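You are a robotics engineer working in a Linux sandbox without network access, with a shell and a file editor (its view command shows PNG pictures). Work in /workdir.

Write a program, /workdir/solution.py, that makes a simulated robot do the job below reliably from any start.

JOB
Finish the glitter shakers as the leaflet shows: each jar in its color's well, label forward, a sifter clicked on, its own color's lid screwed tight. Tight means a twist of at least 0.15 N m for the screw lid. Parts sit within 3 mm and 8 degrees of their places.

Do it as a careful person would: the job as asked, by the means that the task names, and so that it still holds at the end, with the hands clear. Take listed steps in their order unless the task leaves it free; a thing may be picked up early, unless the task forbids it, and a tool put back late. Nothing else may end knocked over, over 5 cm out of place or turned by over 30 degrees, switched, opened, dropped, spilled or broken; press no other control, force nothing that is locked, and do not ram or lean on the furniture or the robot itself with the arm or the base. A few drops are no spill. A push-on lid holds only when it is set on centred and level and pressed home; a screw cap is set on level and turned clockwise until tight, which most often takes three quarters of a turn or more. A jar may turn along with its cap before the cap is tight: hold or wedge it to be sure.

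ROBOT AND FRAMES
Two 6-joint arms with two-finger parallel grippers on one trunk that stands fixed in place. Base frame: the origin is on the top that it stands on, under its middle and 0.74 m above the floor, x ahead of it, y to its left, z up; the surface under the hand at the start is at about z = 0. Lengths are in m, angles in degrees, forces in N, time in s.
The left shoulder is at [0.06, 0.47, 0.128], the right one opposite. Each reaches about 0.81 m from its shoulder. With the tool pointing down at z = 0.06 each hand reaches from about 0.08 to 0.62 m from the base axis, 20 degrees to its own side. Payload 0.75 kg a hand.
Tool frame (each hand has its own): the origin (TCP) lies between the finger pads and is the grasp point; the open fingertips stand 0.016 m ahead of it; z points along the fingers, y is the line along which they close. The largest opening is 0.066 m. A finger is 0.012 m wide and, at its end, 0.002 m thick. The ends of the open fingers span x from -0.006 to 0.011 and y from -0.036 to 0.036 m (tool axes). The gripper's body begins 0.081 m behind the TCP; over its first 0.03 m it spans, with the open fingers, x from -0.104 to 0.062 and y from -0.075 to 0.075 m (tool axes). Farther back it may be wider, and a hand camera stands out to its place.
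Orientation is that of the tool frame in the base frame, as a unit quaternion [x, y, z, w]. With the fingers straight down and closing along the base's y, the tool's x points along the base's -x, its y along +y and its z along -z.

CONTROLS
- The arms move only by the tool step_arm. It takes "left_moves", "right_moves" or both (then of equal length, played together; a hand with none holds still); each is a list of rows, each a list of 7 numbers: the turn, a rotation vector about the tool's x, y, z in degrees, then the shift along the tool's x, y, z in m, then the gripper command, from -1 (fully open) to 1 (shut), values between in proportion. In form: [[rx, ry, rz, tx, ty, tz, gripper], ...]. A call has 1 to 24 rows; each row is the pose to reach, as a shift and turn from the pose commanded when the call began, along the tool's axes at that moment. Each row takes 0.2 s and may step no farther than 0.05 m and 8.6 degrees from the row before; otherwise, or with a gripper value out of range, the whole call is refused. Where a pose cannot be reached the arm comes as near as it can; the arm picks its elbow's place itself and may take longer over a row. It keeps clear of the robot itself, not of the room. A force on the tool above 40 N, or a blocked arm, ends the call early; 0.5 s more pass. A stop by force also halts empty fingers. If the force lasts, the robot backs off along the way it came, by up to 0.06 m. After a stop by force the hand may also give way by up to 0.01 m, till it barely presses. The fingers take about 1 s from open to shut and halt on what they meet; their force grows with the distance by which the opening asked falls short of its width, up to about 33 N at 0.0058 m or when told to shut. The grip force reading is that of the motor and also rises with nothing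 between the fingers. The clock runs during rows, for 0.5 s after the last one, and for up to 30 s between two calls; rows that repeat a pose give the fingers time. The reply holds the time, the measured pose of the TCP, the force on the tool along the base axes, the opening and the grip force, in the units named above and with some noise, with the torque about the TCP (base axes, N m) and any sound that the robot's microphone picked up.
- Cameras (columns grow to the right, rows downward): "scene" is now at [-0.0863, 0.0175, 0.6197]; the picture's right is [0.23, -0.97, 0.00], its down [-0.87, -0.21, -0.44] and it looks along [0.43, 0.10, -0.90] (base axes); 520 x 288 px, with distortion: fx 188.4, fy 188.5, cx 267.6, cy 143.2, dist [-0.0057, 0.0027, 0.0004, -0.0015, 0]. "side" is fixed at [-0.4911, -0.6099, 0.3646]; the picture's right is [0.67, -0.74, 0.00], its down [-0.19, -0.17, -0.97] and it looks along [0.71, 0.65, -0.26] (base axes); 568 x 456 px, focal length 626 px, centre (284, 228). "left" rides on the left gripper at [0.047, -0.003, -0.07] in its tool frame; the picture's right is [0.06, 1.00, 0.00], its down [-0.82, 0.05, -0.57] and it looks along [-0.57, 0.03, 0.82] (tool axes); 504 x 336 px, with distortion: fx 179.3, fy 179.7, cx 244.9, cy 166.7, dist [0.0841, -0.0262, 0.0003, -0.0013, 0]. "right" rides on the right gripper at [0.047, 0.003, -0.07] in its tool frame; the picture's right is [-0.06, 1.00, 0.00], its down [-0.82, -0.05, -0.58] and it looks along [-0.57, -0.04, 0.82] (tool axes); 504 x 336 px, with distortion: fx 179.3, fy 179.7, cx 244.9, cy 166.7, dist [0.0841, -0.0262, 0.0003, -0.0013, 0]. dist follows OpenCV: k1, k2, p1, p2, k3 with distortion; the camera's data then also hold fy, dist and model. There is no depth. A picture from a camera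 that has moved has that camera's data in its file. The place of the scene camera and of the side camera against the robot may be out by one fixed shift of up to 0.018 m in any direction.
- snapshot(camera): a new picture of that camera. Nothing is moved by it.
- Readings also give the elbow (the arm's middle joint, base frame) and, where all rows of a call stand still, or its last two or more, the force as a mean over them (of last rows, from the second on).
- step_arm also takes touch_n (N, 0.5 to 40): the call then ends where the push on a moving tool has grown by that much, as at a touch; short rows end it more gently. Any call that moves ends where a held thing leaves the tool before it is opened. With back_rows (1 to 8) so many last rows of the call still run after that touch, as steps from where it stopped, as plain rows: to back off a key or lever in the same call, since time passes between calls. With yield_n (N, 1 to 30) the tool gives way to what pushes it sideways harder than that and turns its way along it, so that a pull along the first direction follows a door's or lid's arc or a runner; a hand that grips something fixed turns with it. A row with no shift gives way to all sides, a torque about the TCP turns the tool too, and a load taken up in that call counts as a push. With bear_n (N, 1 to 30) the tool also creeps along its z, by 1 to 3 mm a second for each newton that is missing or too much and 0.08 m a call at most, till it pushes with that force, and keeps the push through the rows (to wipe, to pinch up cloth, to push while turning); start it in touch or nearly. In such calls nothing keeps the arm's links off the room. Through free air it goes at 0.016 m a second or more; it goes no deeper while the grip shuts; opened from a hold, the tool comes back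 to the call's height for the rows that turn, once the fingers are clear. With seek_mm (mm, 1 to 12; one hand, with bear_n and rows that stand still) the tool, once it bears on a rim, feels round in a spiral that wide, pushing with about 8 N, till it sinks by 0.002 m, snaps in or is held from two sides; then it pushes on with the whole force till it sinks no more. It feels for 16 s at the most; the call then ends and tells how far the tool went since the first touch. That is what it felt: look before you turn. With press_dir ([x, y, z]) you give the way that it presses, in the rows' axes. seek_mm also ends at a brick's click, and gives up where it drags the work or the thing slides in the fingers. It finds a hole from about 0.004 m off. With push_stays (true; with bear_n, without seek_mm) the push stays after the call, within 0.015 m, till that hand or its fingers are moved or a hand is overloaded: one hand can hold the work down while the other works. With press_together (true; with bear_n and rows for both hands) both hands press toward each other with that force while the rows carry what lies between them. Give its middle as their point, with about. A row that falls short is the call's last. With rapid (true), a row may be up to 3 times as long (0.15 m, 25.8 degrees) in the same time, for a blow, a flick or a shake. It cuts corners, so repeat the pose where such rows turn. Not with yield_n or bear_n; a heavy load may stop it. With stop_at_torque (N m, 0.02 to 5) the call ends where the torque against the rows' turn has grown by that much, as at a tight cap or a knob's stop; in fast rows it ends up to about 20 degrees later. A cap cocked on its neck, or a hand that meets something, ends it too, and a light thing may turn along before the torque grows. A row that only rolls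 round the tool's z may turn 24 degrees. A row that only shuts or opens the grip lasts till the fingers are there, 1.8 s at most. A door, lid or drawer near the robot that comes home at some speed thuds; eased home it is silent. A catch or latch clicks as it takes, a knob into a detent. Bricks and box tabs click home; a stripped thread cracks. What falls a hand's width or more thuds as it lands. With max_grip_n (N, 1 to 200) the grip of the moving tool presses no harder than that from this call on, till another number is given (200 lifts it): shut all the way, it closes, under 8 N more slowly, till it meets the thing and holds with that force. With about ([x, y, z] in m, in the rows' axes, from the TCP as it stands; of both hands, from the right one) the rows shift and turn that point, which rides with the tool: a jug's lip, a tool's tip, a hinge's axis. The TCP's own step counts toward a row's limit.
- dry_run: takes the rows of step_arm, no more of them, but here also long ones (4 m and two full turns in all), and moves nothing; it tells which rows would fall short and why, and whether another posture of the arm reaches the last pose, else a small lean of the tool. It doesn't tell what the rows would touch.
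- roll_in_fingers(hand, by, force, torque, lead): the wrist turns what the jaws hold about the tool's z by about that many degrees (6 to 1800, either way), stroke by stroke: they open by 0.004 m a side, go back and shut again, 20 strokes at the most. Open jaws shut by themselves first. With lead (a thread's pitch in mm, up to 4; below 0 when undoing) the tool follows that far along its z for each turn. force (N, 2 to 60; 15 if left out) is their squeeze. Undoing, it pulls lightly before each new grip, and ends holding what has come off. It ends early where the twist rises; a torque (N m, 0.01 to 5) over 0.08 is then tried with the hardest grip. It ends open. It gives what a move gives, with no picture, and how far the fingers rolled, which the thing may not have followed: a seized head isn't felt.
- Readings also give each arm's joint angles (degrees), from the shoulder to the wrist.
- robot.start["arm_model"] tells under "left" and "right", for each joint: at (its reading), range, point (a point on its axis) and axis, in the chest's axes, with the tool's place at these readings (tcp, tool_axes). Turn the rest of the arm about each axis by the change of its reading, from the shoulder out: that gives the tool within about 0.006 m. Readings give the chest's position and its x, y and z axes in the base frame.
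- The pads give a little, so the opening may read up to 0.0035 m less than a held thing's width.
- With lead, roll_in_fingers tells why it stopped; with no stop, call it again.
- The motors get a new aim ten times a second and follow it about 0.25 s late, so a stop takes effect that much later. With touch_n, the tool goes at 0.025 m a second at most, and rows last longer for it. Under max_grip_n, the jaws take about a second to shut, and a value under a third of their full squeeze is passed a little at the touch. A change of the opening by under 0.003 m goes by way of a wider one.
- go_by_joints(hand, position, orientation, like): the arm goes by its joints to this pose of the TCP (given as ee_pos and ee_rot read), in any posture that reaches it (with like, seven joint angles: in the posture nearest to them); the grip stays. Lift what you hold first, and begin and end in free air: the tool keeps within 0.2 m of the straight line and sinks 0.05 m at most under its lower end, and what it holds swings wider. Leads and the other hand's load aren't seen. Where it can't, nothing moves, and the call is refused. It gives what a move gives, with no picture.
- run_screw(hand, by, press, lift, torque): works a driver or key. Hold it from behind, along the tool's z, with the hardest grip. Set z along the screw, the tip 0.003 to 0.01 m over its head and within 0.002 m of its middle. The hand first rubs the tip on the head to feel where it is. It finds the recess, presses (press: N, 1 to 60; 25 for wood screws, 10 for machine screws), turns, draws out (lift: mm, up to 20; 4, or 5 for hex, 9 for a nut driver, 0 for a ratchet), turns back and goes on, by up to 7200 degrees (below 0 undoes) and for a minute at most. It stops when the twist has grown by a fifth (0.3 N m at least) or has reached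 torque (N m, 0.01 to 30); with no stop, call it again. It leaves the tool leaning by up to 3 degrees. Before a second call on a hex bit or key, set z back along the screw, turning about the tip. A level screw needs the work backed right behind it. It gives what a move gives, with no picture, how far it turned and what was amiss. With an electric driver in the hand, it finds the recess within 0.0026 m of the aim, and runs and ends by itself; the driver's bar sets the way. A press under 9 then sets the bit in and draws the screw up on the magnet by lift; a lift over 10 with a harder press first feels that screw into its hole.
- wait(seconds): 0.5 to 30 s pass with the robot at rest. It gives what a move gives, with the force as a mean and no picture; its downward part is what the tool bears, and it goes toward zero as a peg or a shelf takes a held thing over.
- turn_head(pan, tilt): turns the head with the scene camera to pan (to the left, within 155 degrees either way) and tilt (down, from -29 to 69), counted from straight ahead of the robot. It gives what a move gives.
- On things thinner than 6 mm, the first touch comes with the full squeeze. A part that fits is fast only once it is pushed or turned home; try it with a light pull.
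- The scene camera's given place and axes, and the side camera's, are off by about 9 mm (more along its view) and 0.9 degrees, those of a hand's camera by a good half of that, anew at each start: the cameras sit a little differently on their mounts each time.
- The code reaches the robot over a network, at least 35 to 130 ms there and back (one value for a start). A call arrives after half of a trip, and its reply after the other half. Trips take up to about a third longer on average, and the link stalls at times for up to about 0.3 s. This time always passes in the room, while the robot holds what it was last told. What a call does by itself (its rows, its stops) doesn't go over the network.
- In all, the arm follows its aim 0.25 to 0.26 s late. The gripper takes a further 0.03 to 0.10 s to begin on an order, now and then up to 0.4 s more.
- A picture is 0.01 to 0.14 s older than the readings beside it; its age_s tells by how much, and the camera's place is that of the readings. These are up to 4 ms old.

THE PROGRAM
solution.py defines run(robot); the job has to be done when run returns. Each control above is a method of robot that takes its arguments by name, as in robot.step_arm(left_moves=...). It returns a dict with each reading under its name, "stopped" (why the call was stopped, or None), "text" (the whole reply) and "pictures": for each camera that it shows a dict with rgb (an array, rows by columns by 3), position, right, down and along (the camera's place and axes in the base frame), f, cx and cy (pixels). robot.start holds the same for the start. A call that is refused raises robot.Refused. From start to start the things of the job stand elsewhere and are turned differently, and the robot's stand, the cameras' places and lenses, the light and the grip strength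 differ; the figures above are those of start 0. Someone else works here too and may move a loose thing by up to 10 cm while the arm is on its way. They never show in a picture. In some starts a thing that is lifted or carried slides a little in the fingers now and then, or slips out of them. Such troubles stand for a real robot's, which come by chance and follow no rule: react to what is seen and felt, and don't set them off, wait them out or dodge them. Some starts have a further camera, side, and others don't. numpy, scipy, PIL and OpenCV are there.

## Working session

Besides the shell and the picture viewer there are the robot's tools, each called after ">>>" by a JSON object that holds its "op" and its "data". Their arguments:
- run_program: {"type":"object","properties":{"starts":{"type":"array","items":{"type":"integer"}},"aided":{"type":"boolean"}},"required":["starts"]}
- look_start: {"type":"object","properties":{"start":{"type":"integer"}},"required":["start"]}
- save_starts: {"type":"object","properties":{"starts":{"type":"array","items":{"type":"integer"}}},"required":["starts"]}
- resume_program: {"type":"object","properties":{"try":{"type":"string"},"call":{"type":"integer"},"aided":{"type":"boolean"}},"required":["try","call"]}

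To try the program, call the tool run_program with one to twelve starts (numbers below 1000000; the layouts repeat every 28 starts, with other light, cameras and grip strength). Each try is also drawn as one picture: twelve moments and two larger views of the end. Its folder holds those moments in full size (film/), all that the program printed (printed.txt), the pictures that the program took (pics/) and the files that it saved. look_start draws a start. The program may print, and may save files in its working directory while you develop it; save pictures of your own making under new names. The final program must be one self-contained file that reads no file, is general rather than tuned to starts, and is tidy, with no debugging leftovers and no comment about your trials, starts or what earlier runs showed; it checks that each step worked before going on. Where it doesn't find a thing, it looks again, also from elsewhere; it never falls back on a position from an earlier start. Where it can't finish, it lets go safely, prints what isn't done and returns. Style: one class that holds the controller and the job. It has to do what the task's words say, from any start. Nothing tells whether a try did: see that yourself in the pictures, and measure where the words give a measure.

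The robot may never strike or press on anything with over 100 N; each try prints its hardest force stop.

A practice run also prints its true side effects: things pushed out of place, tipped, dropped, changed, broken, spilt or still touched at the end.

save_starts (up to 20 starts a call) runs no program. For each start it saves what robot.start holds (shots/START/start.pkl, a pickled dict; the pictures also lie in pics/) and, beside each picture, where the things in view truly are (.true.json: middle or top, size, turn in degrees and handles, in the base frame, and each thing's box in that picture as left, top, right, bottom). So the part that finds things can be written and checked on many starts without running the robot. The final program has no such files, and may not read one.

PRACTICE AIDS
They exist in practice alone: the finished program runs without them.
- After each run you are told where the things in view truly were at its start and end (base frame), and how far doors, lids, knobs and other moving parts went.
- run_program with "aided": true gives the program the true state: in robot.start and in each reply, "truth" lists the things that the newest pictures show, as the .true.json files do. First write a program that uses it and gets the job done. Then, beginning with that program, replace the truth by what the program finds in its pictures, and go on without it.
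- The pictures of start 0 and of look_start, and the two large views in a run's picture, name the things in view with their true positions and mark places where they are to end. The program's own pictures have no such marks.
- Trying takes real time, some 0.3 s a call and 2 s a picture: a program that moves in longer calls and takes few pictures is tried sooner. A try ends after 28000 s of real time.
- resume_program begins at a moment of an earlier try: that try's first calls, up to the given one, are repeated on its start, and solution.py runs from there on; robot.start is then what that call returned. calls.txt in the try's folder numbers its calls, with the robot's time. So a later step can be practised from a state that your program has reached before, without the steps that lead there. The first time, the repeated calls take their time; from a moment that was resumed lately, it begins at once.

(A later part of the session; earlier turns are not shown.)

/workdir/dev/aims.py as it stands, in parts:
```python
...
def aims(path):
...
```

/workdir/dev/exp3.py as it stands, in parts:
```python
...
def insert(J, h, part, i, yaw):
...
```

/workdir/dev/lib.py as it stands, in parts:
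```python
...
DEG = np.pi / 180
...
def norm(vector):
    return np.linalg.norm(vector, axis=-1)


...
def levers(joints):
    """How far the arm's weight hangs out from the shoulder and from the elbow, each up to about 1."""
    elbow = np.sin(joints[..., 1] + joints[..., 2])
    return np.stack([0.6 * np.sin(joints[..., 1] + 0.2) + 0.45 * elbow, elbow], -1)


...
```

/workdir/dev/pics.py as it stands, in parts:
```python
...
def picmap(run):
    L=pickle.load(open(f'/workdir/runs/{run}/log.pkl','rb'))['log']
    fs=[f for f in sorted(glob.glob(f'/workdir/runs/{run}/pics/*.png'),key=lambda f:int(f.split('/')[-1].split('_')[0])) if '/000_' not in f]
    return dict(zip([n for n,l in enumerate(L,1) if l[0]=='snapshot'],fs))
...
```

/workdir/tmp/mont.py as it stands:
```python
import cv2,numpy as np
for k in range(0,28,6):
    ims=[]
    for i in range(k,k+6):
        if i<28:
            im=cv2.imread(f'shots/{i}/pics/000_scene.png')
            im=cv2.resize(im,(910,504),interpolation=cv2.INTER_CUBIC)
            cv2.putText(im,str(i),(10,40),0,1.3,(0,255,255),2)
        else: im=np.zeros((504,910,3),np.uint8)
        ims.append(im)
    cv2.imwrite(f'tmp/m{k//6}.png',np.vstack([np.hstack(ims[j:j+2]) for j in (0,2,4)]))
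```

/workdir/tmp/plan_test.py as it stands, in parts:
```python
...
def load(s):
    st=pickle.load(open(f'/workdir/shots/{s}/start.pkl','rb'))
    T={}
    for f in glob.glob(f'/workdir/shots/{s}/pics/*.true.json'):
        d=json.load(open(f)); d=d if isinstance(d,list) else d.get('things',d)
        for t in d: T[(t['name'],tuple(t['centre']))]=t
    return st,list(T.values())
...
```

```bash
cd /workdir && cat dev/build.py dev/aid.py dev/exp3.py dev/rec.py dev/pics.py dev/aims.py
```

```text
import sys,glob
src=''.join(open(f).read() for f in sorted(glob.glob('/workdir/parts/p*.py')))
open('/workdir/dev/lib.py','w').write(src)
if len(sys.argv)>1:
    i=src.find('\ndef run(robot)')
    if i>0: src=src[:i]
    src+=open('/workdir/dev/rec.py').read()+''.join(open(f).read() for f in sys.argv[1:])
open('/workdir/solution.py','w').write(src)
compile(src,'solution.py','exec')

NAMES = {'shaker caddy': 'caddy', 'glitter jar': 'jar', 'sifter': 'sifter', 'screw lid': 'lid', 'shaker leaflet': 'leaflet', 'lid tray': 'tray', 'jar tray': 'tray'}
def colour_at(view, p):
    pts = p + np.vstack([ring(r, 0, 8)[:, :3] for r in (0.003, 0.008, 0.014, 0.02)])
    c = sample(view.smooth, project(view, pts)) + 25
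    ab = np.log(c[:, [0, 2]] / c[:, 1:2]); ab = ab[np.argsort(-norm(ab))[:8]].mean(0)
    return norm(ab - np.array([[.4, .15], [0, 0], [-.45, -.2], [.2, .45]])) ** 2
def from_truth(J, T, view=None):
    for t in T:
        k = NAMES.get(t['name'])
        if not k:
            if 'shirt' in t['name']: J.clutter.append(cylinder(np.array([*t['centre'][:2], 0]), 0.095, 0.07))
            continue
        th = J.add_thing(k, [*t['centre'][:2], t['foot_top_z'][0]], t['yaw'] * DEG)
        if k == 'tray': th.half = np.array(t['size'][:2]) / 2
        if k == 'caddy': J.caddy = th
    if view is not None:
        coarse_turn(J, view); J.adjust(3); J.aim_view(view)
        from scipy.optimize import linear_sum_assignment
        for th in J.things:
            if th.kind in ('sifter', 'lid', 'tray'): J.sight(view, th, 5)
        for m in J.marks: m.doubt[:2] = 0.001
        J.adjust(3); J.aim_view(view)
        for m in J.marks: m.doubt[:2] = 0.02
        for kind in ('jar', 'lid'):
            P = [th for th in J.things if th.kind == kind]
            for i, j in zip(*linear_sum_assignment([colour_at(view, th.place + UP * HEIGHT[kind] * .6) for th in P])): P[i].colour = COLOURS[j]
        print([(t.kind[0], t.colour) for t in J.things if t.colour])
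def coarse_turn(J, view):
    edges, _ = J.visible_outline(view, J.caddy)
    a = np.arange(-6, 6.1, 1) * DEG
    G = np.stack(np.meshgrid(a, a, a), -1).reshape(-1, 3); R = rotation(G)
    places = view.place + apply(R, J.caddy.place - view.place); axes = R @ turn(2, J.caddy.yaw)
    k = agreement(view, edges[::2], places, axes, 1.5).argmax()
    fit = fit_outline(view, edges, places[k], axes[k], [.01] * 3 + [3 * DEG] * 3, (5, 4, 3, 2, 1.5, 1.5))
    J.keep_sighting(view, J.caddy.mark, fit)
def calib(J, h):
    az = bearing(J.caddy.place - SHOULDER[h]); views = []
    for rel, back in ((0, 0.1), (-70, 0.06), (70, 0.06), (0, 0.2)):
        c = J.caddy.place - heading(az) * back
        yaw = az + rel * DEG
        J.travel(h, *J.raised(h, c + UP * 0.2, downward(yaw), 0.2))
        v = J.picture(h); views.append(v)
        if len(views) == 1: coarse_turn(J, v); J.adjust(4); J.aim_view(v)
        for t in J.things:
            if t.kind not in ('tray', 'leaflet'): J.sight(v, t, 6)
        J.adjust(3)
    for v in views: J.aim_view(v)
    f = J.sight_fingers(h, views); J.adjust(3)
    e = J.errors[ERRORS_OF[h]]
    print('calib', h, 'fingers', f.share, e[:8] / DEG, e[8:14] * 1000, e[14:] / DEG)
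def truth_near(J, kind, p):
    T = [t for t in J.robot.truth if NAMES.get(t['name']) == kind]
    return min(T, key=lambda t: norm(np.array(t['centre']) - p)) if T else None

def short(r):
    t = r['text']; return ' | '.join(l for l in t.split('\n') if not any(k in l for k in ('_ee_', 'wrist_force', '_torque:', 'finger_gap', 'grip_force', 'joint angles', '_elbow', 'chest', 'head pan', 'time:', 'joints allow', 'mean force')))[:400]
def lookall(J, h, main=None):
    v = J.picture(h); out = []
    for t in J.things:
        if t.kind in ('tray', 'leaflet') or any(t is a.load for a in J.arms.values()): continue
        if t.seat is not None and t.kind != 'lid' and J.seated({'jar': 'sifter', 'sifter': 'lid'}[t.kind], t.seat): continue
        if J.arms[h].load is not None and t is not main: continue
        f = J.sight(v, t, 8 if t is main else 4)
        if f is not None and t is main: out.append('%s%s %.2f %s' % (t.kind[0], (t.colour or '')[:2], f.share, (f.place - t.place) * 1000))
    before = main.place.copy()
    J.adjust(); J.aim_view(v)
    print('  look', len(J.robot.log), out, 'moved', (main.place - before) * 1000)
    return v
def foot(J, h):
    p, a = J.pose(h); return p + a @ J.arms[h].hold[0]
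def rep(J, h, tag, r, ref):
    print('   %s #%d foot-ref %s F %s T %s gap %.1f gf %.0f %s' % (tag, len(J.robot.log), (foot(J, h) - ref) * 1000, np.array(r[h + '_wrist_force']), np.array(r[h + '_torque']), r[h + '_finger_gap'] * 1000, r[h + '_grip_force'], short(r)))
def take(J, g, part):
    h = g.hand; arm = J.arms[h]
    J.set_gap(h, g.gap)
    p, a = tool_for(g.hold, part.place, part.yaw)
    J.travel(h, p + UP * HOVER[part.kind], a)
    lookall(J, h, part)
    p, a = tool_for(g.hold, part.place, part.yaw)
    J.glide(h, p + UP * HOVER[part.kind] * .7, a)
    J.glide(h, p, a, 0.015); J.settle(h, p, a, 0.001)
    J.picture(h)
    arm.hold = g.hold
    rep(J, h, 'at', J.state, part.place)
    r = J.set_gap(h, 0); rep(J, h, 'shut', r, part.place)
    p1, a1 = J.pose(h); hp = a1.T @ (part.place - p1); hp[1] = 0
    arm.hold = (hp, g.hold[1]); arm.load = part
    r = J.glide(h, p + UP * 0.03, a, 0.015); rep(J, h, 'lift', r, part.place)
    if r['stopped'] or J.gap(h) < 0.02: raise Trouble('lost')
    J.picture(h)
def release(J, h, part, place, yaw, seat=None):
    arm = J.arms[h]
    r = J.set_gap(h, WIDTH[part.kind] + 0.009); rep(J, h, 'open', r, place)
    arm.load = None; part.seat = seat; J.set_place(part, place, yaw, 0.003)
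    if seat is not None: J.marks[part.mark].doubt[2] = 0.002
    p, a = J.pose(h)
    J.glide(h, *J.raised(h, p, a, p[2] + HOVER[part.kind]), 0.015)
    lookall(J, h, part)
    t = truth_near(J, part.kind, place); c = truth_near(J, 'caddy', J.caddy.place)
    print('   truth', t, '| caddy', c['centre'], c['yaw'])
def stand(J, h, part, spot, yaw):
    p, a = tool_for(J.arms[h].hold, spot, yaw)
    J.travel(h, p + UP * 0.03, a)
    r = J.glide(h, p - UP * 0.001, a, 0.01); rep(J, h, 'stand', r, spot)
    release(J, h, part, foot(J, h) * [1, 1, 0], yaw)
def insert(J, h, part, i, yaw):
    arm = J.arms[h]
    p, a = tool_for(arm.hold, J.seat_of('jar', i), J.caddy.yaw)
    J.travel(h, p + UP * 0.043, a)
    lookall(J, h, J.caddy)
    if J.gap(h) < 0.02: raise Trouble('lost')
    seat = J.seat_of('jar', i); p, a = tool_for(arm.hold, seat, J.caddy.yaw)
    J.glide(h, p + UP * 0.034, a); J.settle(h, p + UP * 0.034, a, point=arm.hold[0])
    rep(J, h, 'hover', J.state, seat); J.picture(h)
    for z in (0.02, 0.008, 0.002, -0.001):
        r = J.glide(h, p + UP * z, a, 0.005, free=False); rep(J, h, 'in %.0f' % (z * 1000), r, seat)
        if foot(J, h)[2] - seat[2] - z > 0.006: break
    release(J, h, part, seat, J.caddy.yaw, i)
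def over(J, h, part, i, yaw):
    arm = J.arms[h]; under = J.seated('sifter' if part.kind == 'lid' else 'jar', i)
    top = lambda: under.place + UP * HEIGHT[under.kind]
    p, a = tool_for(arm.hold, top(), yaw)
    J.travel(h, *J.raised(h, p + UP * 0.025 - a[:, 0] * 0.035, a, 0))
    lookall(J, h, under)
    if J.gap(h) < 0.02: raise Trouble('lost')
    p, a = tool_for(arm.hold, top(), yaw)
    off = (i if part.kind == 'sifter' else 3 - i) * 0.001 * a[:, int(J.caddy.place[0] * 1000) % 2]; p = p + off; print('   offset', off * 1000)
    J.glide(h, p + UP * 0.015, a, .015); J.glide(h, p + UP * 0.005, a, .01); J.settle(h, p + UP * 0.005, a, point=arm.hold[0])
    rep(J, h, 'hover', J.state, top()); J.picture(h)
    return p, a, top()
def press(J, h, part, i, yaw):
    p, a, top = over(J, h, part, i, yaw)
    f0 = J.state[h + '_wrist_force'][2]
    for z in range(2, 34, 2):
        r = J.glide(h, p - UP * z * .001, a, 0.005, free=False); rep(J, h, 'dn %d' % z, r, top)
        if r['stopped'] or r[h + '_wrist_force'][2] - f0 > 28 or 'click' in r['text']: break
    J.picture(h)
    here = foot(J, h)
    if not r['stopped']: r = J.glide(h, p + UP * (here[2] - top[2]), a, 0.005, free=False); rep(J, h, 'ease', r, top)
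    release(J, h, part, np.r_[top[:2], here[2]], yaw, i)
def screw(J, h, part, i, yaw):
    p, a, top = over(J, h, part, i, yaw)
    for z in range(2, 26, 2):
        r = J.glide(h, p - UP * z * .001, a, 0.005, free=False); rep(J, h, 'dn %d' % z, r, top)
        if r['stopped'] or foot(J, h)[2] - top[2] + z * .001 > 0.004: break
    J.picture(h)
    for k in range(2):
        r = J.call('roll_in_fingers', hand=h, by=720, force=15, torque=0.3, lead=3); rep(J, h, 'roll', r, top)
        print('   t', r['time'], r[h + '_joint angles'], truth_near(J, 'lid', top))
    J.arms[h].aim = None
    release(J, h, part, np.r_[top[:2], foot(J, h)[2]], yaw, i)
def main(J):
    for h in HANDS:
        a = SIDE[h] * 70 * DEG
        J.glide(h, SHOULDER[h] * [1, 1, 0] + heading(a) * 0.3 + UP * 0.25, downward(a))
    J.call('turn_head', pan=0, tilt=62); v = J.picture('scene')
    from_truth(J, J.robot.truth, v)
    for h in HANDS: calib(J, h); J.park(h)
    last = 'left'
    for kind in ('jar', 'sifter', 'lid'):
        for i in range(4):
            if kind != 'jar' and not J.seated('jar' if kind == 'sifter' else 'sifter', i): continue
            P = [t for t in J.things if t.kind == kind and t.seat is None and t.colour in (None, COLOURS[i]) and not hasattr(t, 'bad')]
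            if not P: continue
            part = min(P, key=lambda t: norm(t.place - J.seat_of('jar', i)))
            for k in range(4):
                g = J.choose_grip(part, i); h = g.hand
                print('==', kind, i, h, 't', J.state['time'])
                if h != last: J.park(last); last = h
                try:
                    take(J, g, part)
                    yaw, m = J.fitting(h, part, g.hold, i)
                    if m > 0 and g.hold[1][2, 2] < -.999:
                        {'jar': insert, 'sifter': press, 'lid': screw}[kind](J, h, part, i, yaw); break
                    stand(J, h, part, *J.stopover(h, part, g.hold, i))
                except Trouble as e:
                    print('TROUBLE', e); J.picture(h); J.set_gap(h, 0.05); J.arms[h].load = None; J.park(h); J.picture('scene')
                    T = [t for t in J.robot.truth if NAMES.get(t['name']) == kind and all(norm((np.array(t['centre']) - o.place)[:2]) > 0.012 for o in J.things if o.kind == kind and o is not part)]
                    print('SLIPPED', T)
                    if T: J.set_place(part, [*T[0]['centre'][:2], T[0]['foot_top_z'][0]], T[0]['yaw'] * DEG)
                    if not T or T[0]['tilt'] > 10: part.bad = 1; break
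    J.park(last); J.picture('scene')
def run(robot):
    import sys
    so = sys.stdout; sys.stdout = open('out.txt', 'w')
    r = Rec(robot); J = ShakerJob(r)
    try: main(J)
    except Exception: traceback.print_exc(file=so); traceback.print_exc(file=sys.stdout)
    sys.stdout.close(); sys.stdout = so
    r.save(errors=J.errors)



import pickle, traceback, time
np.set_printoptions(precision=2, suppress=True, linewidth=200)
class Rec:
    def __init__(s, robot):
        s.r = robot; s.start = robot.start; s.Refused = robot.Refused; s.log = []; s.truth = robot.start.get('truth')
    def __getattr__(s, name):
        def f(**k):
            try: r = getattr(s.r, name)(**k)
            except s.Refused as e:
                s.log.append((name, k, str(e))); print('REFUSED', len(s.log), name, e); raise
            s.log.append((name, k, {a: b for a, b in r.items() if a != 'pictures'}))
            if r.get('truth'): s.truth = r['truth']
            if r.get('stopped'): print('   #%d stopped:' % len(s.log), r['stopped'])
            return r
        return f
    def save(s, **more):
        st = {a: b for a, b in s.start.items() if a != 'pictures'}
        pickle.dump(dict(start=st, log=s.log, **more), open('log.pkl', 'wb'))
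import sys,pickle,glob
sys.path.insert(0,'/workdir/dev')
from mont import *
from PIL import Image
def picmap(run):
    L=pickle.load(open(f'/workdir/runs/{run}/log.pkl','rb'))['log']
    fs=[f for f in sorted(glob.glob(f'/workdir/runs/{run}/pics/*.png'),key=lambda f:int(f.split('/')[-1].split('_')[0])) if '/000_' not in f]
    return dict(zip([n for n,l in enumerate(L,1) if l[0]=='snapshot'],fs))
if __name__=='__main__':
    ims=[];lab=[]
    for a in sys.argv[1:]:
        if '_' in a: run=a; M=picmap(run); continue
        n=max(k for k in M if k<=int(a)); ims.append(np.array(Image.open(M[n]).convert('RGB'))); lab.append('%s #%d'%(run,n))
    mont(ims,'/workdir/tmp/a.png',3,labels=lab)
import sys,pickle
exec(open('/workdir/dev/lib.py').read())
np.set_printoptions(precision=2, suppress=True, linewidth=200)
def aims(path):
    L=pickle.load(open(path,'rb')); cur={}; out=[]
    for n,(name,k,r) in enumerate(L['log'],1):
        if isinstance(r,str): continue
        if name=='go_by_joints': cur[k['hand']]=(np.array(k['position']),Rotation.from_quat(k['orientation']).as_matrix())
        elif name=='step_arm':
            for h in HANDS:
                if h+'_moves' in k and h in cur:
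                    row=np.array(k[h+'_moves'][-1]); p,a=cur[h]
                    cur[h]=(p+a@row[3:6],a@rotation(row[:3]*DEG))
                    if r['stopped']: del cur[h]
        elif name=='roll_in_fingers': cur.pop(k['hand'],None)
        if 'left_ee_pos' not in r: continue
        for h in cur:
            aim=inverse(cur[h][0]-SHOULDER[h],cur[h][1]); rd=inverse(np.array(r[h+'_ee_pos'])-SHOULDER[h],Rotation.from_quat(r[h+'_ee_rot']).as_matrix())
            out.append(Record(n=n,h=h,aim=aim/DEG,rd=rd/DEG,t=r['time'],moved=h+'_moves' in k or k.get('hand')==h,rows=len(k.get(h+'_moves',[])),F=np.array(r[h+'_wrist_force']),gap=r[h+'_finger_gap']))
    return out
if __name__=='__main__':
    A=[a for a in aims(sys.argv[1]) if a.h==sys.argv[2]]; lo,hi=int(sys.argv[3]),int(sys.argv[4])
    for p,a in zip(A,A[1:]):
        if lo<=a.n<=hi: print(a.n,'%.1f'%(a.t-p.t),a.rows,'daim',a.aim-p.aim,'drd',a.rd-p.rd,'lag',a.aim-a.rd,a.F)
```

```bash
cd /workdir && cat runs/008_start1/out.txt | cut -c1-220 | sed -n 1,40p; ls runs/008_start1/ runs/008_start1/film; ls shots/0 shots/0/pics
```

```text
[('j', 'pink'), ('j', 'white'), ('j', 'green'), ('j', 'purple'), ('l', 'pink'), ('l', 'white'), ('l', 'green'), ('l', 'purple')]
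calib left fingers 1.0 [ 0.14 -0.   -0.14 -0.01  0.51  2.95 -0.02 -0.04] [ 0.25  0.06  2.26  2.57 -2.93  0.09] [-0.21  0.15 -0.04]
calib right fingers 1.0 [-0.37 -0.26  0.32  2.17 -0.66  1.73 -0.04  0.07] [ 0.46 -1.38  1.49 -5.43 -6.4   5.28] [ 0.2  -0.21 -0.07]
== jar 0 left t 66.5
  look 34 ['jpi 0.75 [ 2.61 -0.11 -0.06]'] moved [ 0.83  0.61 -0.25]
   at #37 foot-ref [-0.43  0.18  0.63] F [ 0.8 -0.9  0.8] T [ 0.11  0.01 -0.01] gap 58.0 gf 0 
   shut #38 foot-ref [-1.36  0.49 -1.07] F [0.6 0.1 4.4] T [0.06 0.08 0.02] gap 40.1 gf 27 
   lift #39 foot-ref [ 2.59  0.48 29.05] F [ 0.4 -0.3 -2.6] T [-0.08 -0.05 -0.04] gap 40.1 gf 28 
  look 42 ['c 1.00 [ 0.84 -0.22  1.04]'] moved [ 0.15 -0.27  0.  ]
   hover #48 foot-ref [-0.58  0.05 33.78] F [-0.1 -0.2  0.5] T [ 0.08 -0.01 -0.01] gap 40.1 gf 28 
   in 20 #50 foot-ref [ 0.52  0.47 23.08] F [ 0.  -0.9  0.4] T [0.07 0.03 0.  ] gap 40.1 gf 28 
   in 8 #51 foot-ref [ 0.49  0.3  10.38] F [ 0.5 -0.5  0.2] T [ 0.03  0.07 -0.02] gap 40.1 gf 28 
   in 2 #52 foot-ref [ 0.29 -0.78  4.99] F [ 0.7 -1.2  1.2] T [ 0.03  0.06 -0.05] gap 40.1 gf 27 
   in -1 #53 foot-ref [ 0.48 -0.26  1.89] F [-0.2 -0.5  2.4] T [ 0.05 -0.14 -0.04] gap 40.1 gf 28 
   open #54 foot-ref [ 0.55 -0.09  1.49] F [-0.3  1.1  0.9] T [-0.03 -0.06 -0.02] gap 49.1 gf 0 
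  look 56 ['jpi 0.79 [-0.67  0.03  1.7 ]'] moved [-0.32  0.1   1.21]
   truth {'name': 'glitter jar', 'centre': [0.356, 0.053, 0.054], 'size': [0.041, 0.041, 0.087], 'yaw': -179.0, 'tilt': 0, 'foot_top_z': [0.01, 0.097]} | caddy [0.249, 0.051, 0.019] -179.0
== jar 1 left t 98.1
  look 59 ['jwh 0.59 [ 1.98 -0.92 -0.11]'] moved [0.84 0.08 0.18]
   at #65 foot-ref [ 0.44 -0.21  1.24] F [-0.3 -0.3  0.7] T [ 0.04  0.02 -0.01] gap 58.1 gf 0 
   shut #66 foot-ref [ 0.4  -0.01  0.94] F [ 0.1 -0.7  3.7] T [ 0.12 -0.03  0.  ] gap 40.2 gf 28 
   lift #67 foot-ref [-2.38  0.13 31.12] F [ 0.8  0.3 -3.1] T [-0.06 -0.01 -0.01] gap 40.2 gf 28 
  look 71 [] moved [0.   0.01 0.  ]
   hover #72 foot-ref [ 0.27  0.16 33.15] F [ 0.4 -0.1  0.1] T [0.09 0.04 0.03] gap 40.2 gf 28 
   in 20 #74 foot-ref [ 2.62 -1.19 19.83] F [ 2.1 -0.8  1. ] T [ 0.05 -0.01  0.05] gap 40.2 gf 28 
   in 8 #75 foot-ref [ 2.84 -0.51  7.82] F [ 1.5 -1.1  1.7] T [ 0.04 -0.02  0.06] gap 40.2 gf 28 
   in 2 #76 foot-ref [ 2.92 -1.09  1.6 ] F [ 0.6 -1.3  0.7] T [ 0.11 -0.03  0.01] gap 40.2 gf 28 
   in -1 #77 foot-ref [ 2.82 -1.21  1.3 ] F [ 1.8 -1.8 -1.1] T [-0.01 -0.1   0.05] gap 40.2 gf 28 
   open #78 foot-ref [ 0.53 -1.73 -0.8 ] F [ 1.2 -1.  -0.7] T [-0.03 -0.09 -0.03] gap 49.2 gf 0 
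  look 80 ['jwh 0.55 [ 1.55  1.22 -0.5 ]'] moved [0. 0. 0.]
   truth {'name': 'glitter jar', 'centre': [0.284, 0.051, 0.054], 'size': [0.041, 0.041, 0.087], 'yaw': -180.0, 'tilt': 0, 'foot_top_z': [0.01, 0.097]} | caddy [0.249, 0.051, 0.019] -179.0
== jar 2 left t 127.0
  look 84 ['jgr 0.73 [-0.15 -0.64  0.82]'] moved [-0.05 -0.26  0.36]
   at #87 foot-ref [0.68 0.03 0.53] F [-0.3  0.5  1.6] T [0.03 0.04 0.  ] gap 58.2 gf 0 
   shut #88 foot-ref [ 0.2  -0.04 -0.17] F [0.  0.2 3.4] T [ 0.05  0.09 -0.01] gap 40.1 gf 28 
   lift #89 foot-ref [ 1.37  0.1  31.25] F [ 0.7  0.2 -2.3] T [-0.05 -0.07 -0.01] gap 40.1 gf 28 
  look 92 ['c 0.97 [ 0.19  0.95 -0.31]'] moved [0.05 0.06 0.  ]
   hover #98 foot-ref [ 0.08 -0.29 34.2 ] F [ 0.3 -1.7 -1. ] T [0.04 0.03 0.03] gap 40.1 gf 28 
   in 20 #100 foot-ref [ 1.32 -0.32 21.17] F [ 0.4 -0.1  0.5] T [0.03 0.09 0.03] gap 40.1 gf 28 
   in 8 #101 foot-ref [-0.28 -0.15  7.85] F [1.5 0.  0.9] T [0.09 0.03 0.  ] gap 40.1 gf 28 
runs/008_start1/:
calls.txt
film
film.png
log.pkl
out.txt
pics
printed.txt
solution.py

runs/008_start1/film:
00_0s.png
01_38s.png
02_77s.png
03_132s.png
04_185s.png
05_260s.png
06_359s.png
07_438s.png
08_493s.png
09_574s.png
10_731s.png
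11_824s.png
shots/0:
pics
start.pkl

shots/0/pics:
000_left.json
000_left.png
000_left.true.json
000_right.json
000_right.png
000_right.true.json
000_scene.json
000_scene.png
000_scene.true.json
000_side.json
000_side.png
000_side.true.json
```

View /workdir/start0/pics/000_scene.png

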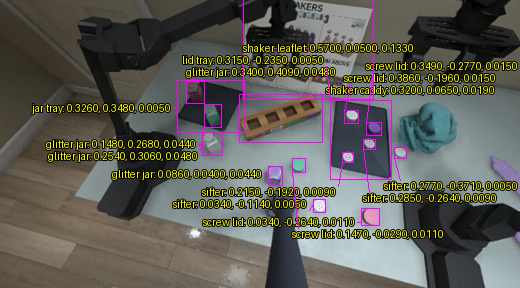

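```bash
cd /workdir && cat dev/mont.py && python3 - <<'E'
import sys
sys.path.insert(0,'dev')
from pics import *
M=picmap('008_start1'); print(sorted(M)[:60])
E
python3 dev/pics.py 008_start1 6 008_start6 6 008_start19 6 007_start0 6 007_start17 6 008_start1 10 12 34 42
```

```text
import cv2,numpy as np
def mont(ims,path,cols=4,labels=None,scale=1):
    ims=[cv2.resize(i,None,fx=scale,fy=scale,interpolation=cv2.INTER_CUBIC) if scale!=1 else i.copy() for i in ims]
    h=max(i.shape[0] for i in ims); w=max(i.shape[1] for i in ims)
    rows=(len(ims)+cols-1)//cols; out=np.zeros((rows*h,cols*w,3),np.uint8)
    for k,i in enumerate(ims):
        if i.ndim==2: i=np.dstack([i]*3)
        i=np.ascontiguousarray(i)
        if labels is not None: cv2.putText(i,str(labels[k]),(4,16),0,0.5,(255,255,0),1)
        out[k//cols*h:k//cols*h+i.shape[0],k%cols*w:k%cols*w+i.shape[1]]=i
    cv2.imwrite(path,out[:,:,::-1])
[8, 11, 13, 15, 17, 22, 24, 26, 28, 34, 37, 40, 42, 49, 56, 59, 65, 68, 71, 73, 80, 84, 87, 90, 92, 99, 106, 109, 112, 115, 118, 125, 132, 138, 142, 145, 151, 158, 162, 165, 167, 170, 187, 191, 194, 197, 200, 202, 210, 226, 230, 236, 246, 249, 253, 257, 265, 268, 272, 276]Traceback (most recent call last):
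  File "/workdir/dev/pics.py", line 13, in <module>
    n=max(k for k in M if k<=int(a)); ims.append(np.array(Image.open(M[n]).convert('RGB'))); lab.append('%s #%d'%(run,n))
ValueError: max() iterable argument is empty
```

View /workdir/tmp/a.png

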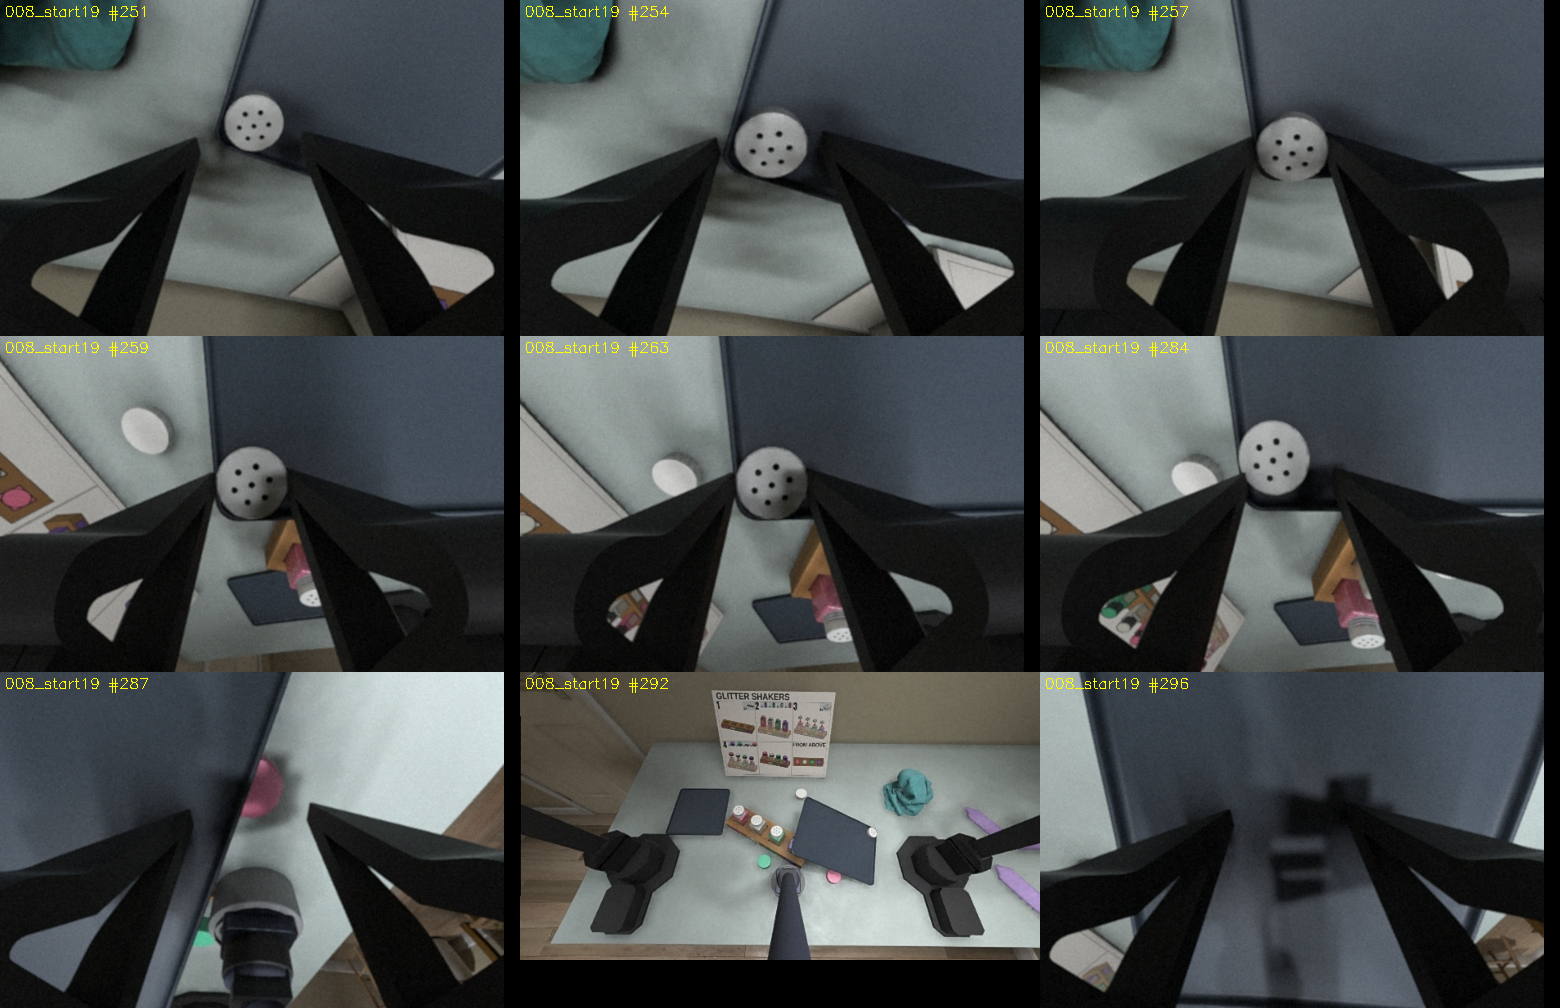

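```bash
cd /workdir && python3 dev/pics.py 008_start1 8 008_start6 9 008_start19 9 007_start0 9 007_start17 9 008_start1 11 13 15 17 34 42 49
```

```text
Traceback (most recent call last):
  File "/workdir/dev/pics.py", line 13, in <module>
    n=max(k for k in M if k<=int(a)); ims.append(np.array(Image.open(M[n]).convert('RGB'))); lab.append('%s #%d'%(run,n))
ValueError: max() iterable argument is empty
```

View /workdir/tmp/a.png

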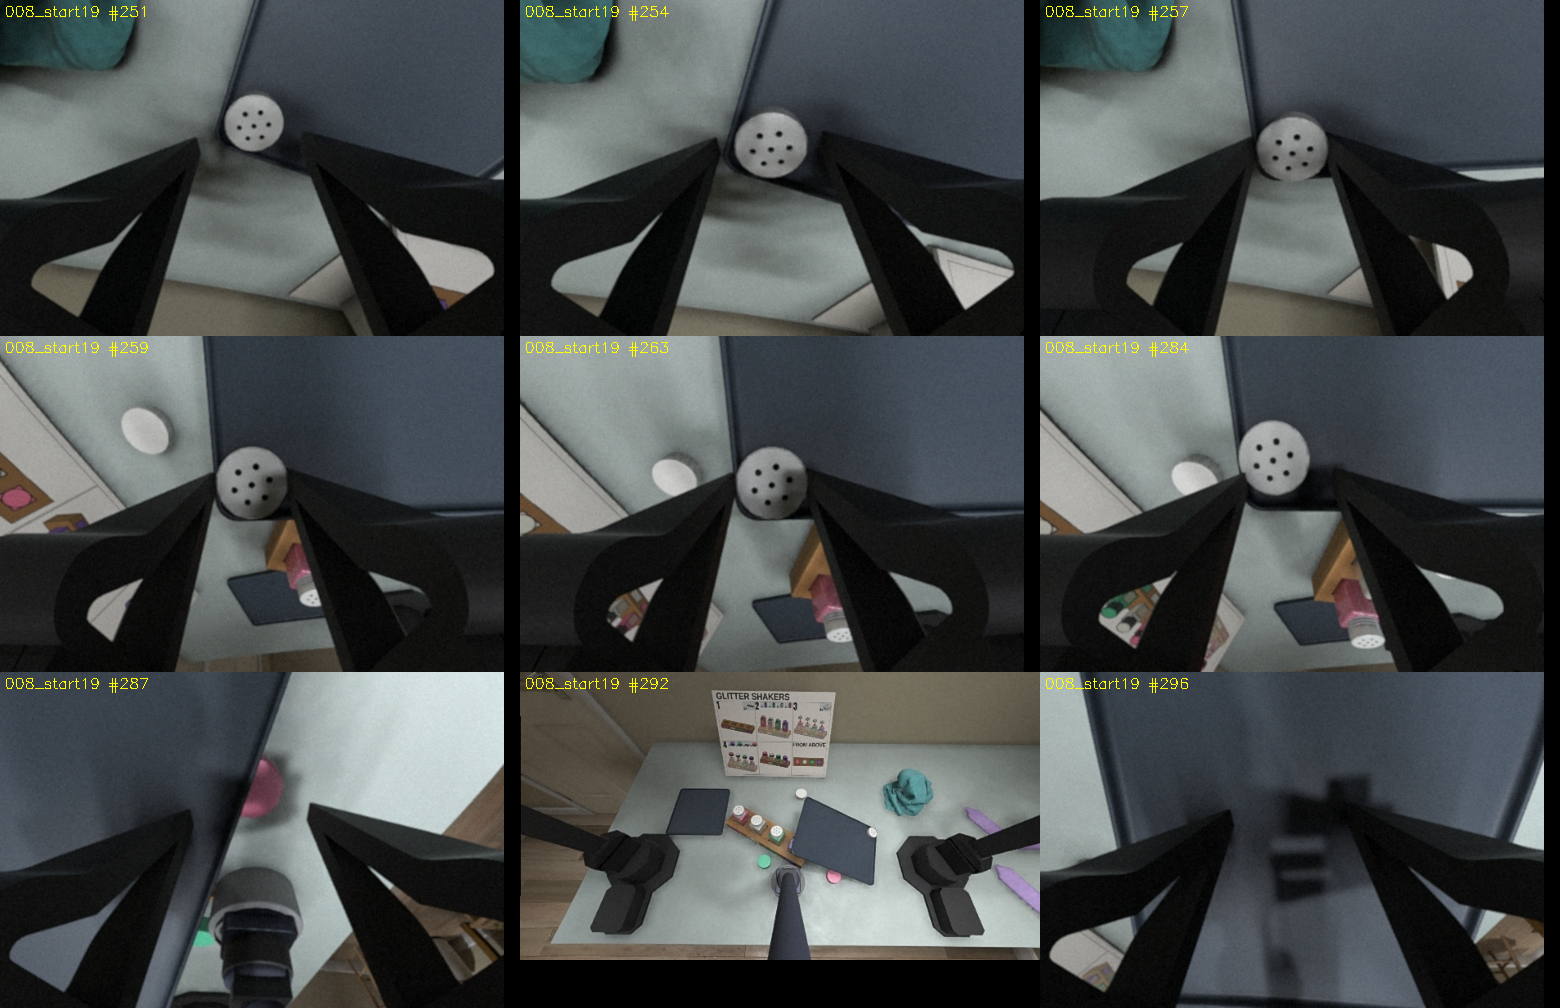

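```bash
cd /workdir && sed -i 's/n=max(k for k in M if k<=int(a))/n=max([k for k in M if k<=int(a)] or [min(M)])/' dev/pics.py && python3 dev/pics.py 008_start1 8 008_start6 1 008_start19 1 007_start0 1 007_start17 1 008_start1 11 13 15 17 34 42 49 && echo ok
```

```text
Traceback (most recent call last):
  File "/workdir/dev/pics.py", line 13, in <module>
    n=max([k for k in M if k<=int(a)] or [min(M)]); ims.append(np.array(Image.open(M[n]).convert('RGB'))); lab.append('%s #%d'%(run,n))
                                          ~~~^^^
ValueError: min() iterable argument is empty
```

```bash
cd /workdir && for r in runs/*; do echo $r $(ls $r/pics 2>/dev/null | wc -l) $(du -sh $r | cut -f1); done; df -h /workdir | tail -1
```

```text
runs/003_start0 10 4.9M
runs/004_start0 180 70M
runs/004_start24 180 67M
runs/004_start5 180 70M
runs/005_start16 56 12M
runs/005_start22 56 12M
runs/005_start3 56 11M
runs/005_start6 56 12M
runs/006_start1 86 14M
runs/006_start19 26 6.9M
runs/006_start3 26 7.0M
runs/007_start0 8 5.6M
runs/007_start1 56 11M
runs/007_start17 44 8.9M
runs/007_start19 50 9.4M
runs/008_start1 212 28M
runs/008_start19 162 23M
runs/008_start6 220 31M
/dev/vda        252G  1.9G   80G   3% /
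```

```bash
cd /workdir && python3 dev/pics.py 008_start1 8 008_start6 1 008_start19 1 007_start1 1 007_start17 1 007_start19 1 008_start1 11 13 15 17 34 42 && echo ok
```

```text
ok
```

View /workdir/tmp/a.png

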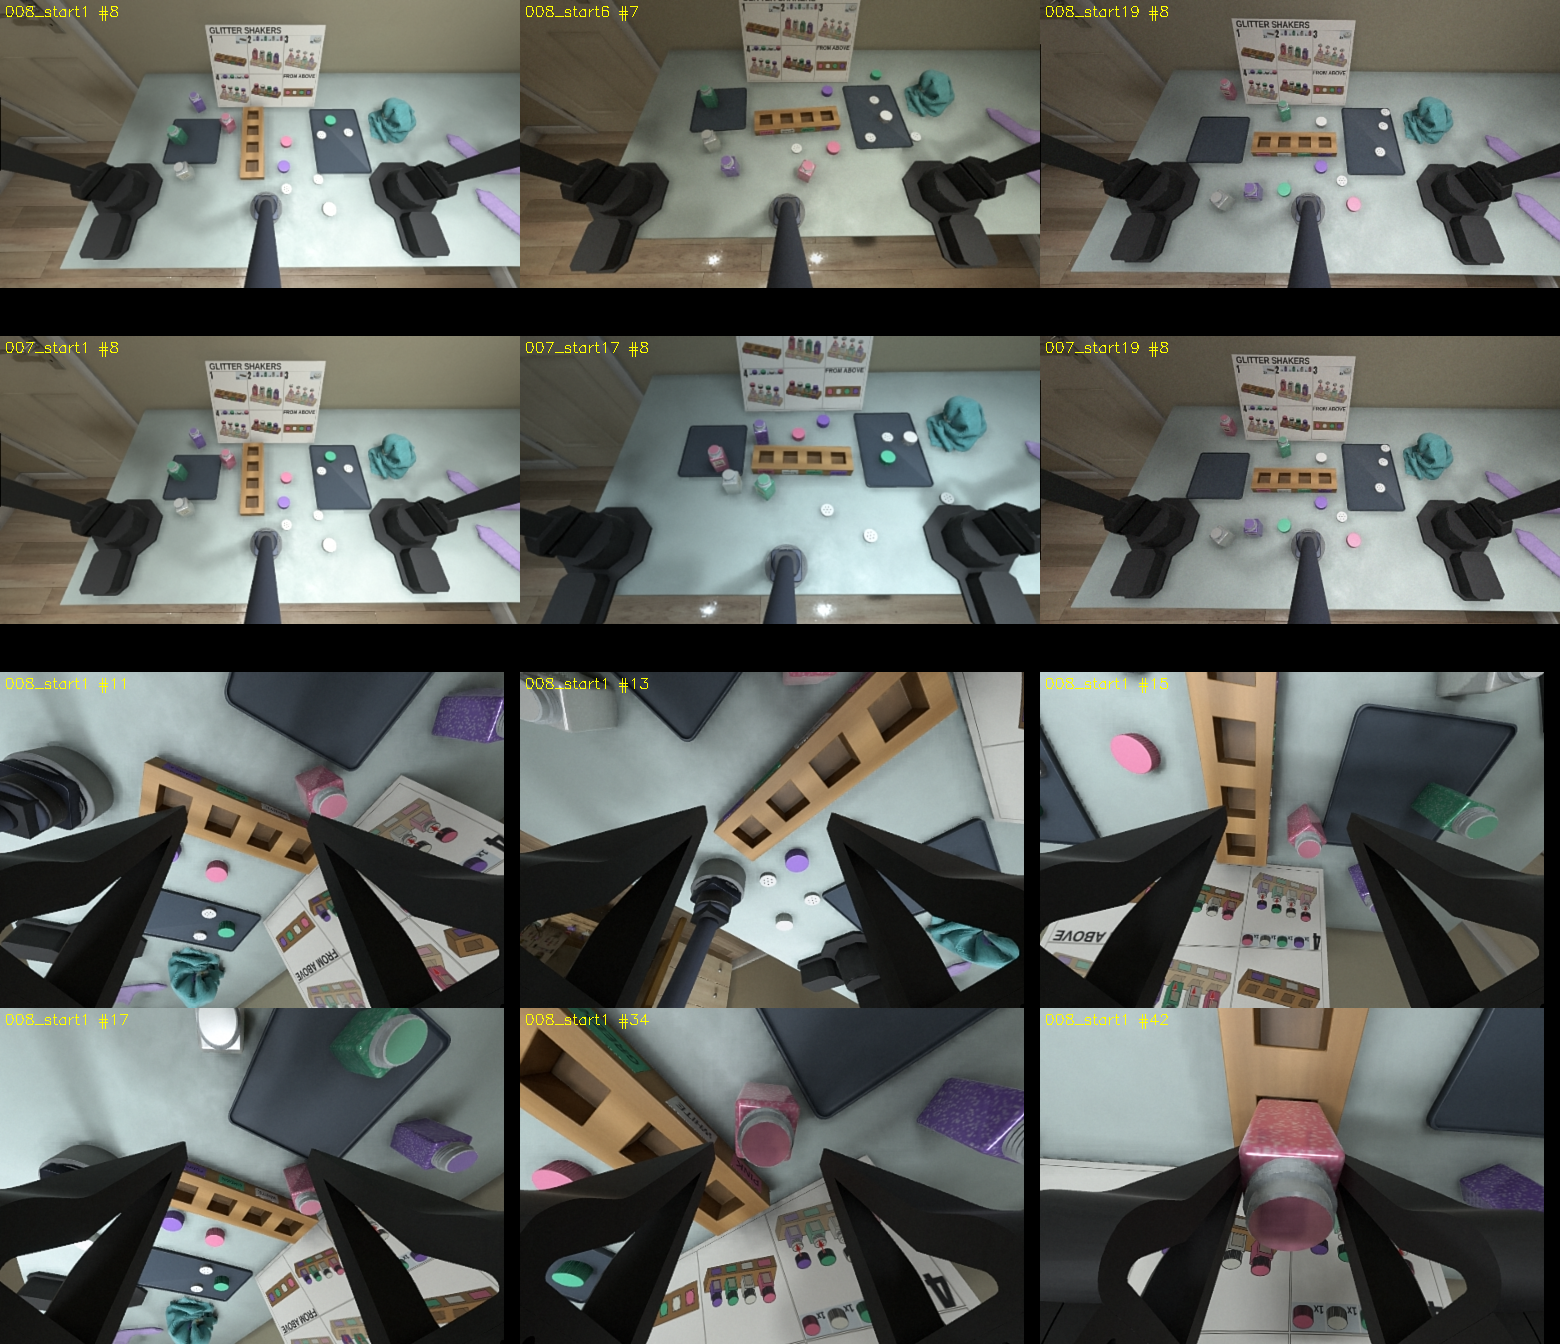

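```bash
cd /workdir && cat > tmp/ext.py <<'E'
import json,glob,numpy as np,cv2,pickle
np.set_printoptions(precision=3,suppress=True,linewidth=200)
img=np.full((800,1400,3),255,np.uint8)
P=lambda x,y:(int(700-y*1000),int(700-x*1000))
D={}
for s in range(28):
    T={}
    for f in glob.glob(f'shots/{s}/pics/*.true.json'):
        j=json.load(open(f)); j=j['things'] if isinstance(j,dict) and 'things' in j else j
        for t in j: T[(t['name'],tuple(t['centre']))]=t
    for t in T.values():
        D.setdefault(t['name'],[]).append([*t['centre'],t['yaw'],*t['size']])
    st=pickle.load(open(f'shots/{s}/start.pkl','rb'))
    for h in('left','right'): D.setdefault(h,[]).append([*st[h+'_ee_pos'],0,0,0,0])
col={'glitter jar':(0,0,255),'sifter':(0,160,0),'screw lid':(255,0,0)}
for n,v in D.items():
    v=np.array(v); print(n,len(v),v.min(0),v.max(0))
    for r in v:
        if n in col: cv2.circle(img,P(*r[:2]),6,col[n],-1)
        elif n in('left','right'): cv2.drawMarker(img,P(*r[:2]),(0,0,0),0,10)
        else:
            a=np.radians(r[3]);R=np.array([[np.cos(a),-np.sin(a)],[np.sin(a),np.cos(a)]])
            c=[P(*(r[:2]+R@(np.array(k)*r[4:6]/2))) for k in((1,1),(1,-1),(-1,-1),(-1,1))]
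            cv2.polylines(img,[np.array(c)],True,{'shaker caddy':(0,140,255),'shaker leaflet':(200,0,200)}.get(n,(190,190,190)),1)
for y in(.47,-.47): cv2.circle(img,P(.06,y),105,(0,0,0),2);cv2.circle(img,P(.06,y),530,(0,0,0),1)
cv2.circle(img,P(0,0),48,(0,0,0),2)
cv2.imwrite('tmp/a.png',cv2.resize(img,None,fx=.7,fy=.7,interpolation=cv2.INTER_AREA))
E
python3 tmp/ext.py
```

```text
Traceback (most recent call last):
  File "/workdir/tmp/ext.py", line 12, in <module>
    D.setdefault(t['name'],[]).append([*t['centre'],t['yaw'],*t['size']])
                                                    ~^^^^^^^
KeyError: 'yaw'
```

```bash
cd /workdir && sed -i "s/t\['yaw'\]/t.get('yaw',0)/" tmp/ext.py && python3 tmp/ext.py
```

```text
Traceback (most recent call last):
  File "/workdir/tmp/ext.py", line 12, in <module>
    D.setdefault(t['name'],[]).append([*t['centre'],t.get('yaw',0),*t['size']])
                                                                    ~^^^^^^^^
KeyError: 'size'
```

```bash
cd /workdir && sed -i "s/for t in j: T\[/for t in j:\n            if 'size' in t: T[/" tmp/ext.py && python3 tmp/ext.py
```

```text
shaker caddy 28 [   0.191   -0.066    0.019 -179.       0.3      0.084    0.038] [  0.346   0.147   0.019 177.      0.3     0.084   0.038]
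glitter jar 112 [   0.025   -0.06     0.044 -180.       0.041    0.041    0.087] [  0.523   0.567   0.053 178.      0.041   0.041   0.087]
sifter 112 [   0.004   -0.519    0.005 -157.       0.036    0.036    0.01 ] [  0.638   0.154   0.01  179.      0.036   0.036   0.01 ]
screw lid 112 [  -0.017   -0.5      0.011 -177.       0.043    0.043    0.021] [  0.654   0.09    0.015 178.      0.043   0.043   0.021]
shaker leaflet 27 [  0.52   -0.091   0.133 -94.      0.42    0.193   0.265] [  0.627   0.101   0.133 -90.      0.42    0.193   0.265]
lid tray 27 [  0.265  -0.337   0.005 -90.      0.2     0.29    0.01 ] [  0.365  -0.185   0.005 -88.      0.2     0.29    0.01 ]
jar tray 23 [  0.26    0.225   0.005 -97.      0.2     0.2     0.01 ] [  0.401   0.416   0.005 -81.      0.2     0.2     0.01 ]
left 28 [0.281 0.018 0.222 0.    0.    0.    0.   ] [0.421 0.322 0.281 0.    0.    0.    0.   ]
right 28 [ 0.272 -0.47   0.215  0.     0.     0.     0.   ] [ 0.417 -0.049  0.323  0.     0.     0.     0.   ]
```

View /workdir/tmp/a.png

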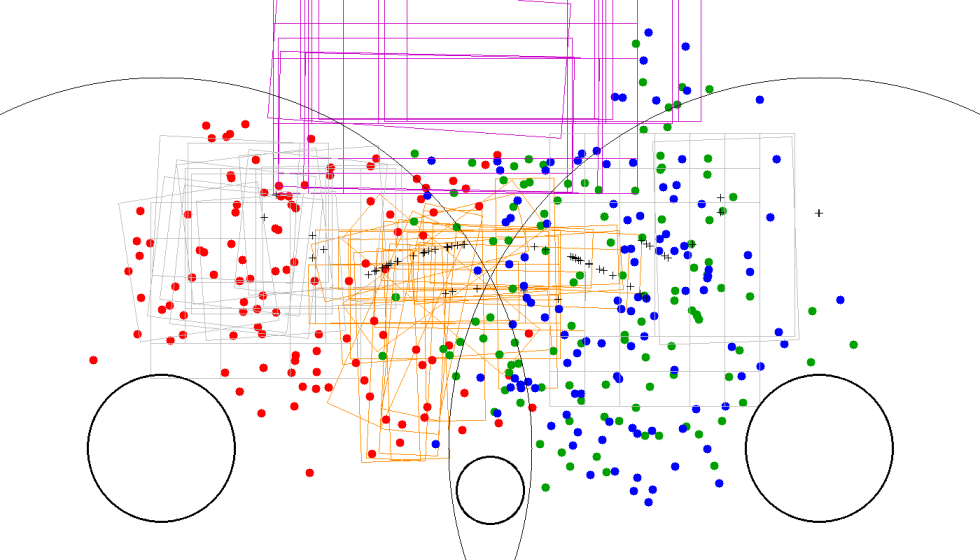

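```bash
cd /workdir && python3 dev/build.py && cat > tmp/lagfit.py <<'E'
import sys; sys.path.insert(0,'dev')
from aims import *
import matplotlib; matplotlib.use('Agg'); import matplotlib.pyplot as plt
fig,ax=plt.subplots(4,6,figsize=(18,10))
for r,(run,h) in enumerate([('008_start1','left'),('008_start1','right'),('008_start6','right'),('008_start19','left')]):
    A=[a for a in aims(f'runs/{run}/log.pkl') if a.h==h]
    for j in range(6):
        X=[]
        for p,a in zip(A,A[1:]):
            d=a.rd[j]-p.rd[j]
            if a.moved and abs(d)>0.15 and norm(a.F)<5:
                lv=levers(a.rd*DEG); X.append([lv[0] if j<2 else lv[1] if j==2 else a.n,a.aim[j]-a.rd[j],np.sign(d),a.rows])
        X=np.array(X)
        for s,c in((1,'r'),(-1,'b')):
            m=X[:,2]==s; ax[r,j].scatter(X[m,0],X[m,1],c=c,s=np.where(X[m,3]>5,3,12))
        ax[r,j].set_ylim(*((-2.6,.6) if j==1 else(-1.5,1) if j==2 else (-.7,.7))); ax[r,j].grid()
plt.tight_layout(); plt.savefig('tmp/a.png',dpi=80)
E
python3 tmp/lagfit.py && echo ok
```

```text
Traceback (most recent call last):
  File "/workdir/tmp/lagfit.py", line 3, in <module>
    import matplotlib; matplotlib.use('Agg'); import matplotlib.pyplot as plt
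    ^^^^^^^^^^^^^^^^^
ModuleNotFoundError: No module named 'matplotlib'
```

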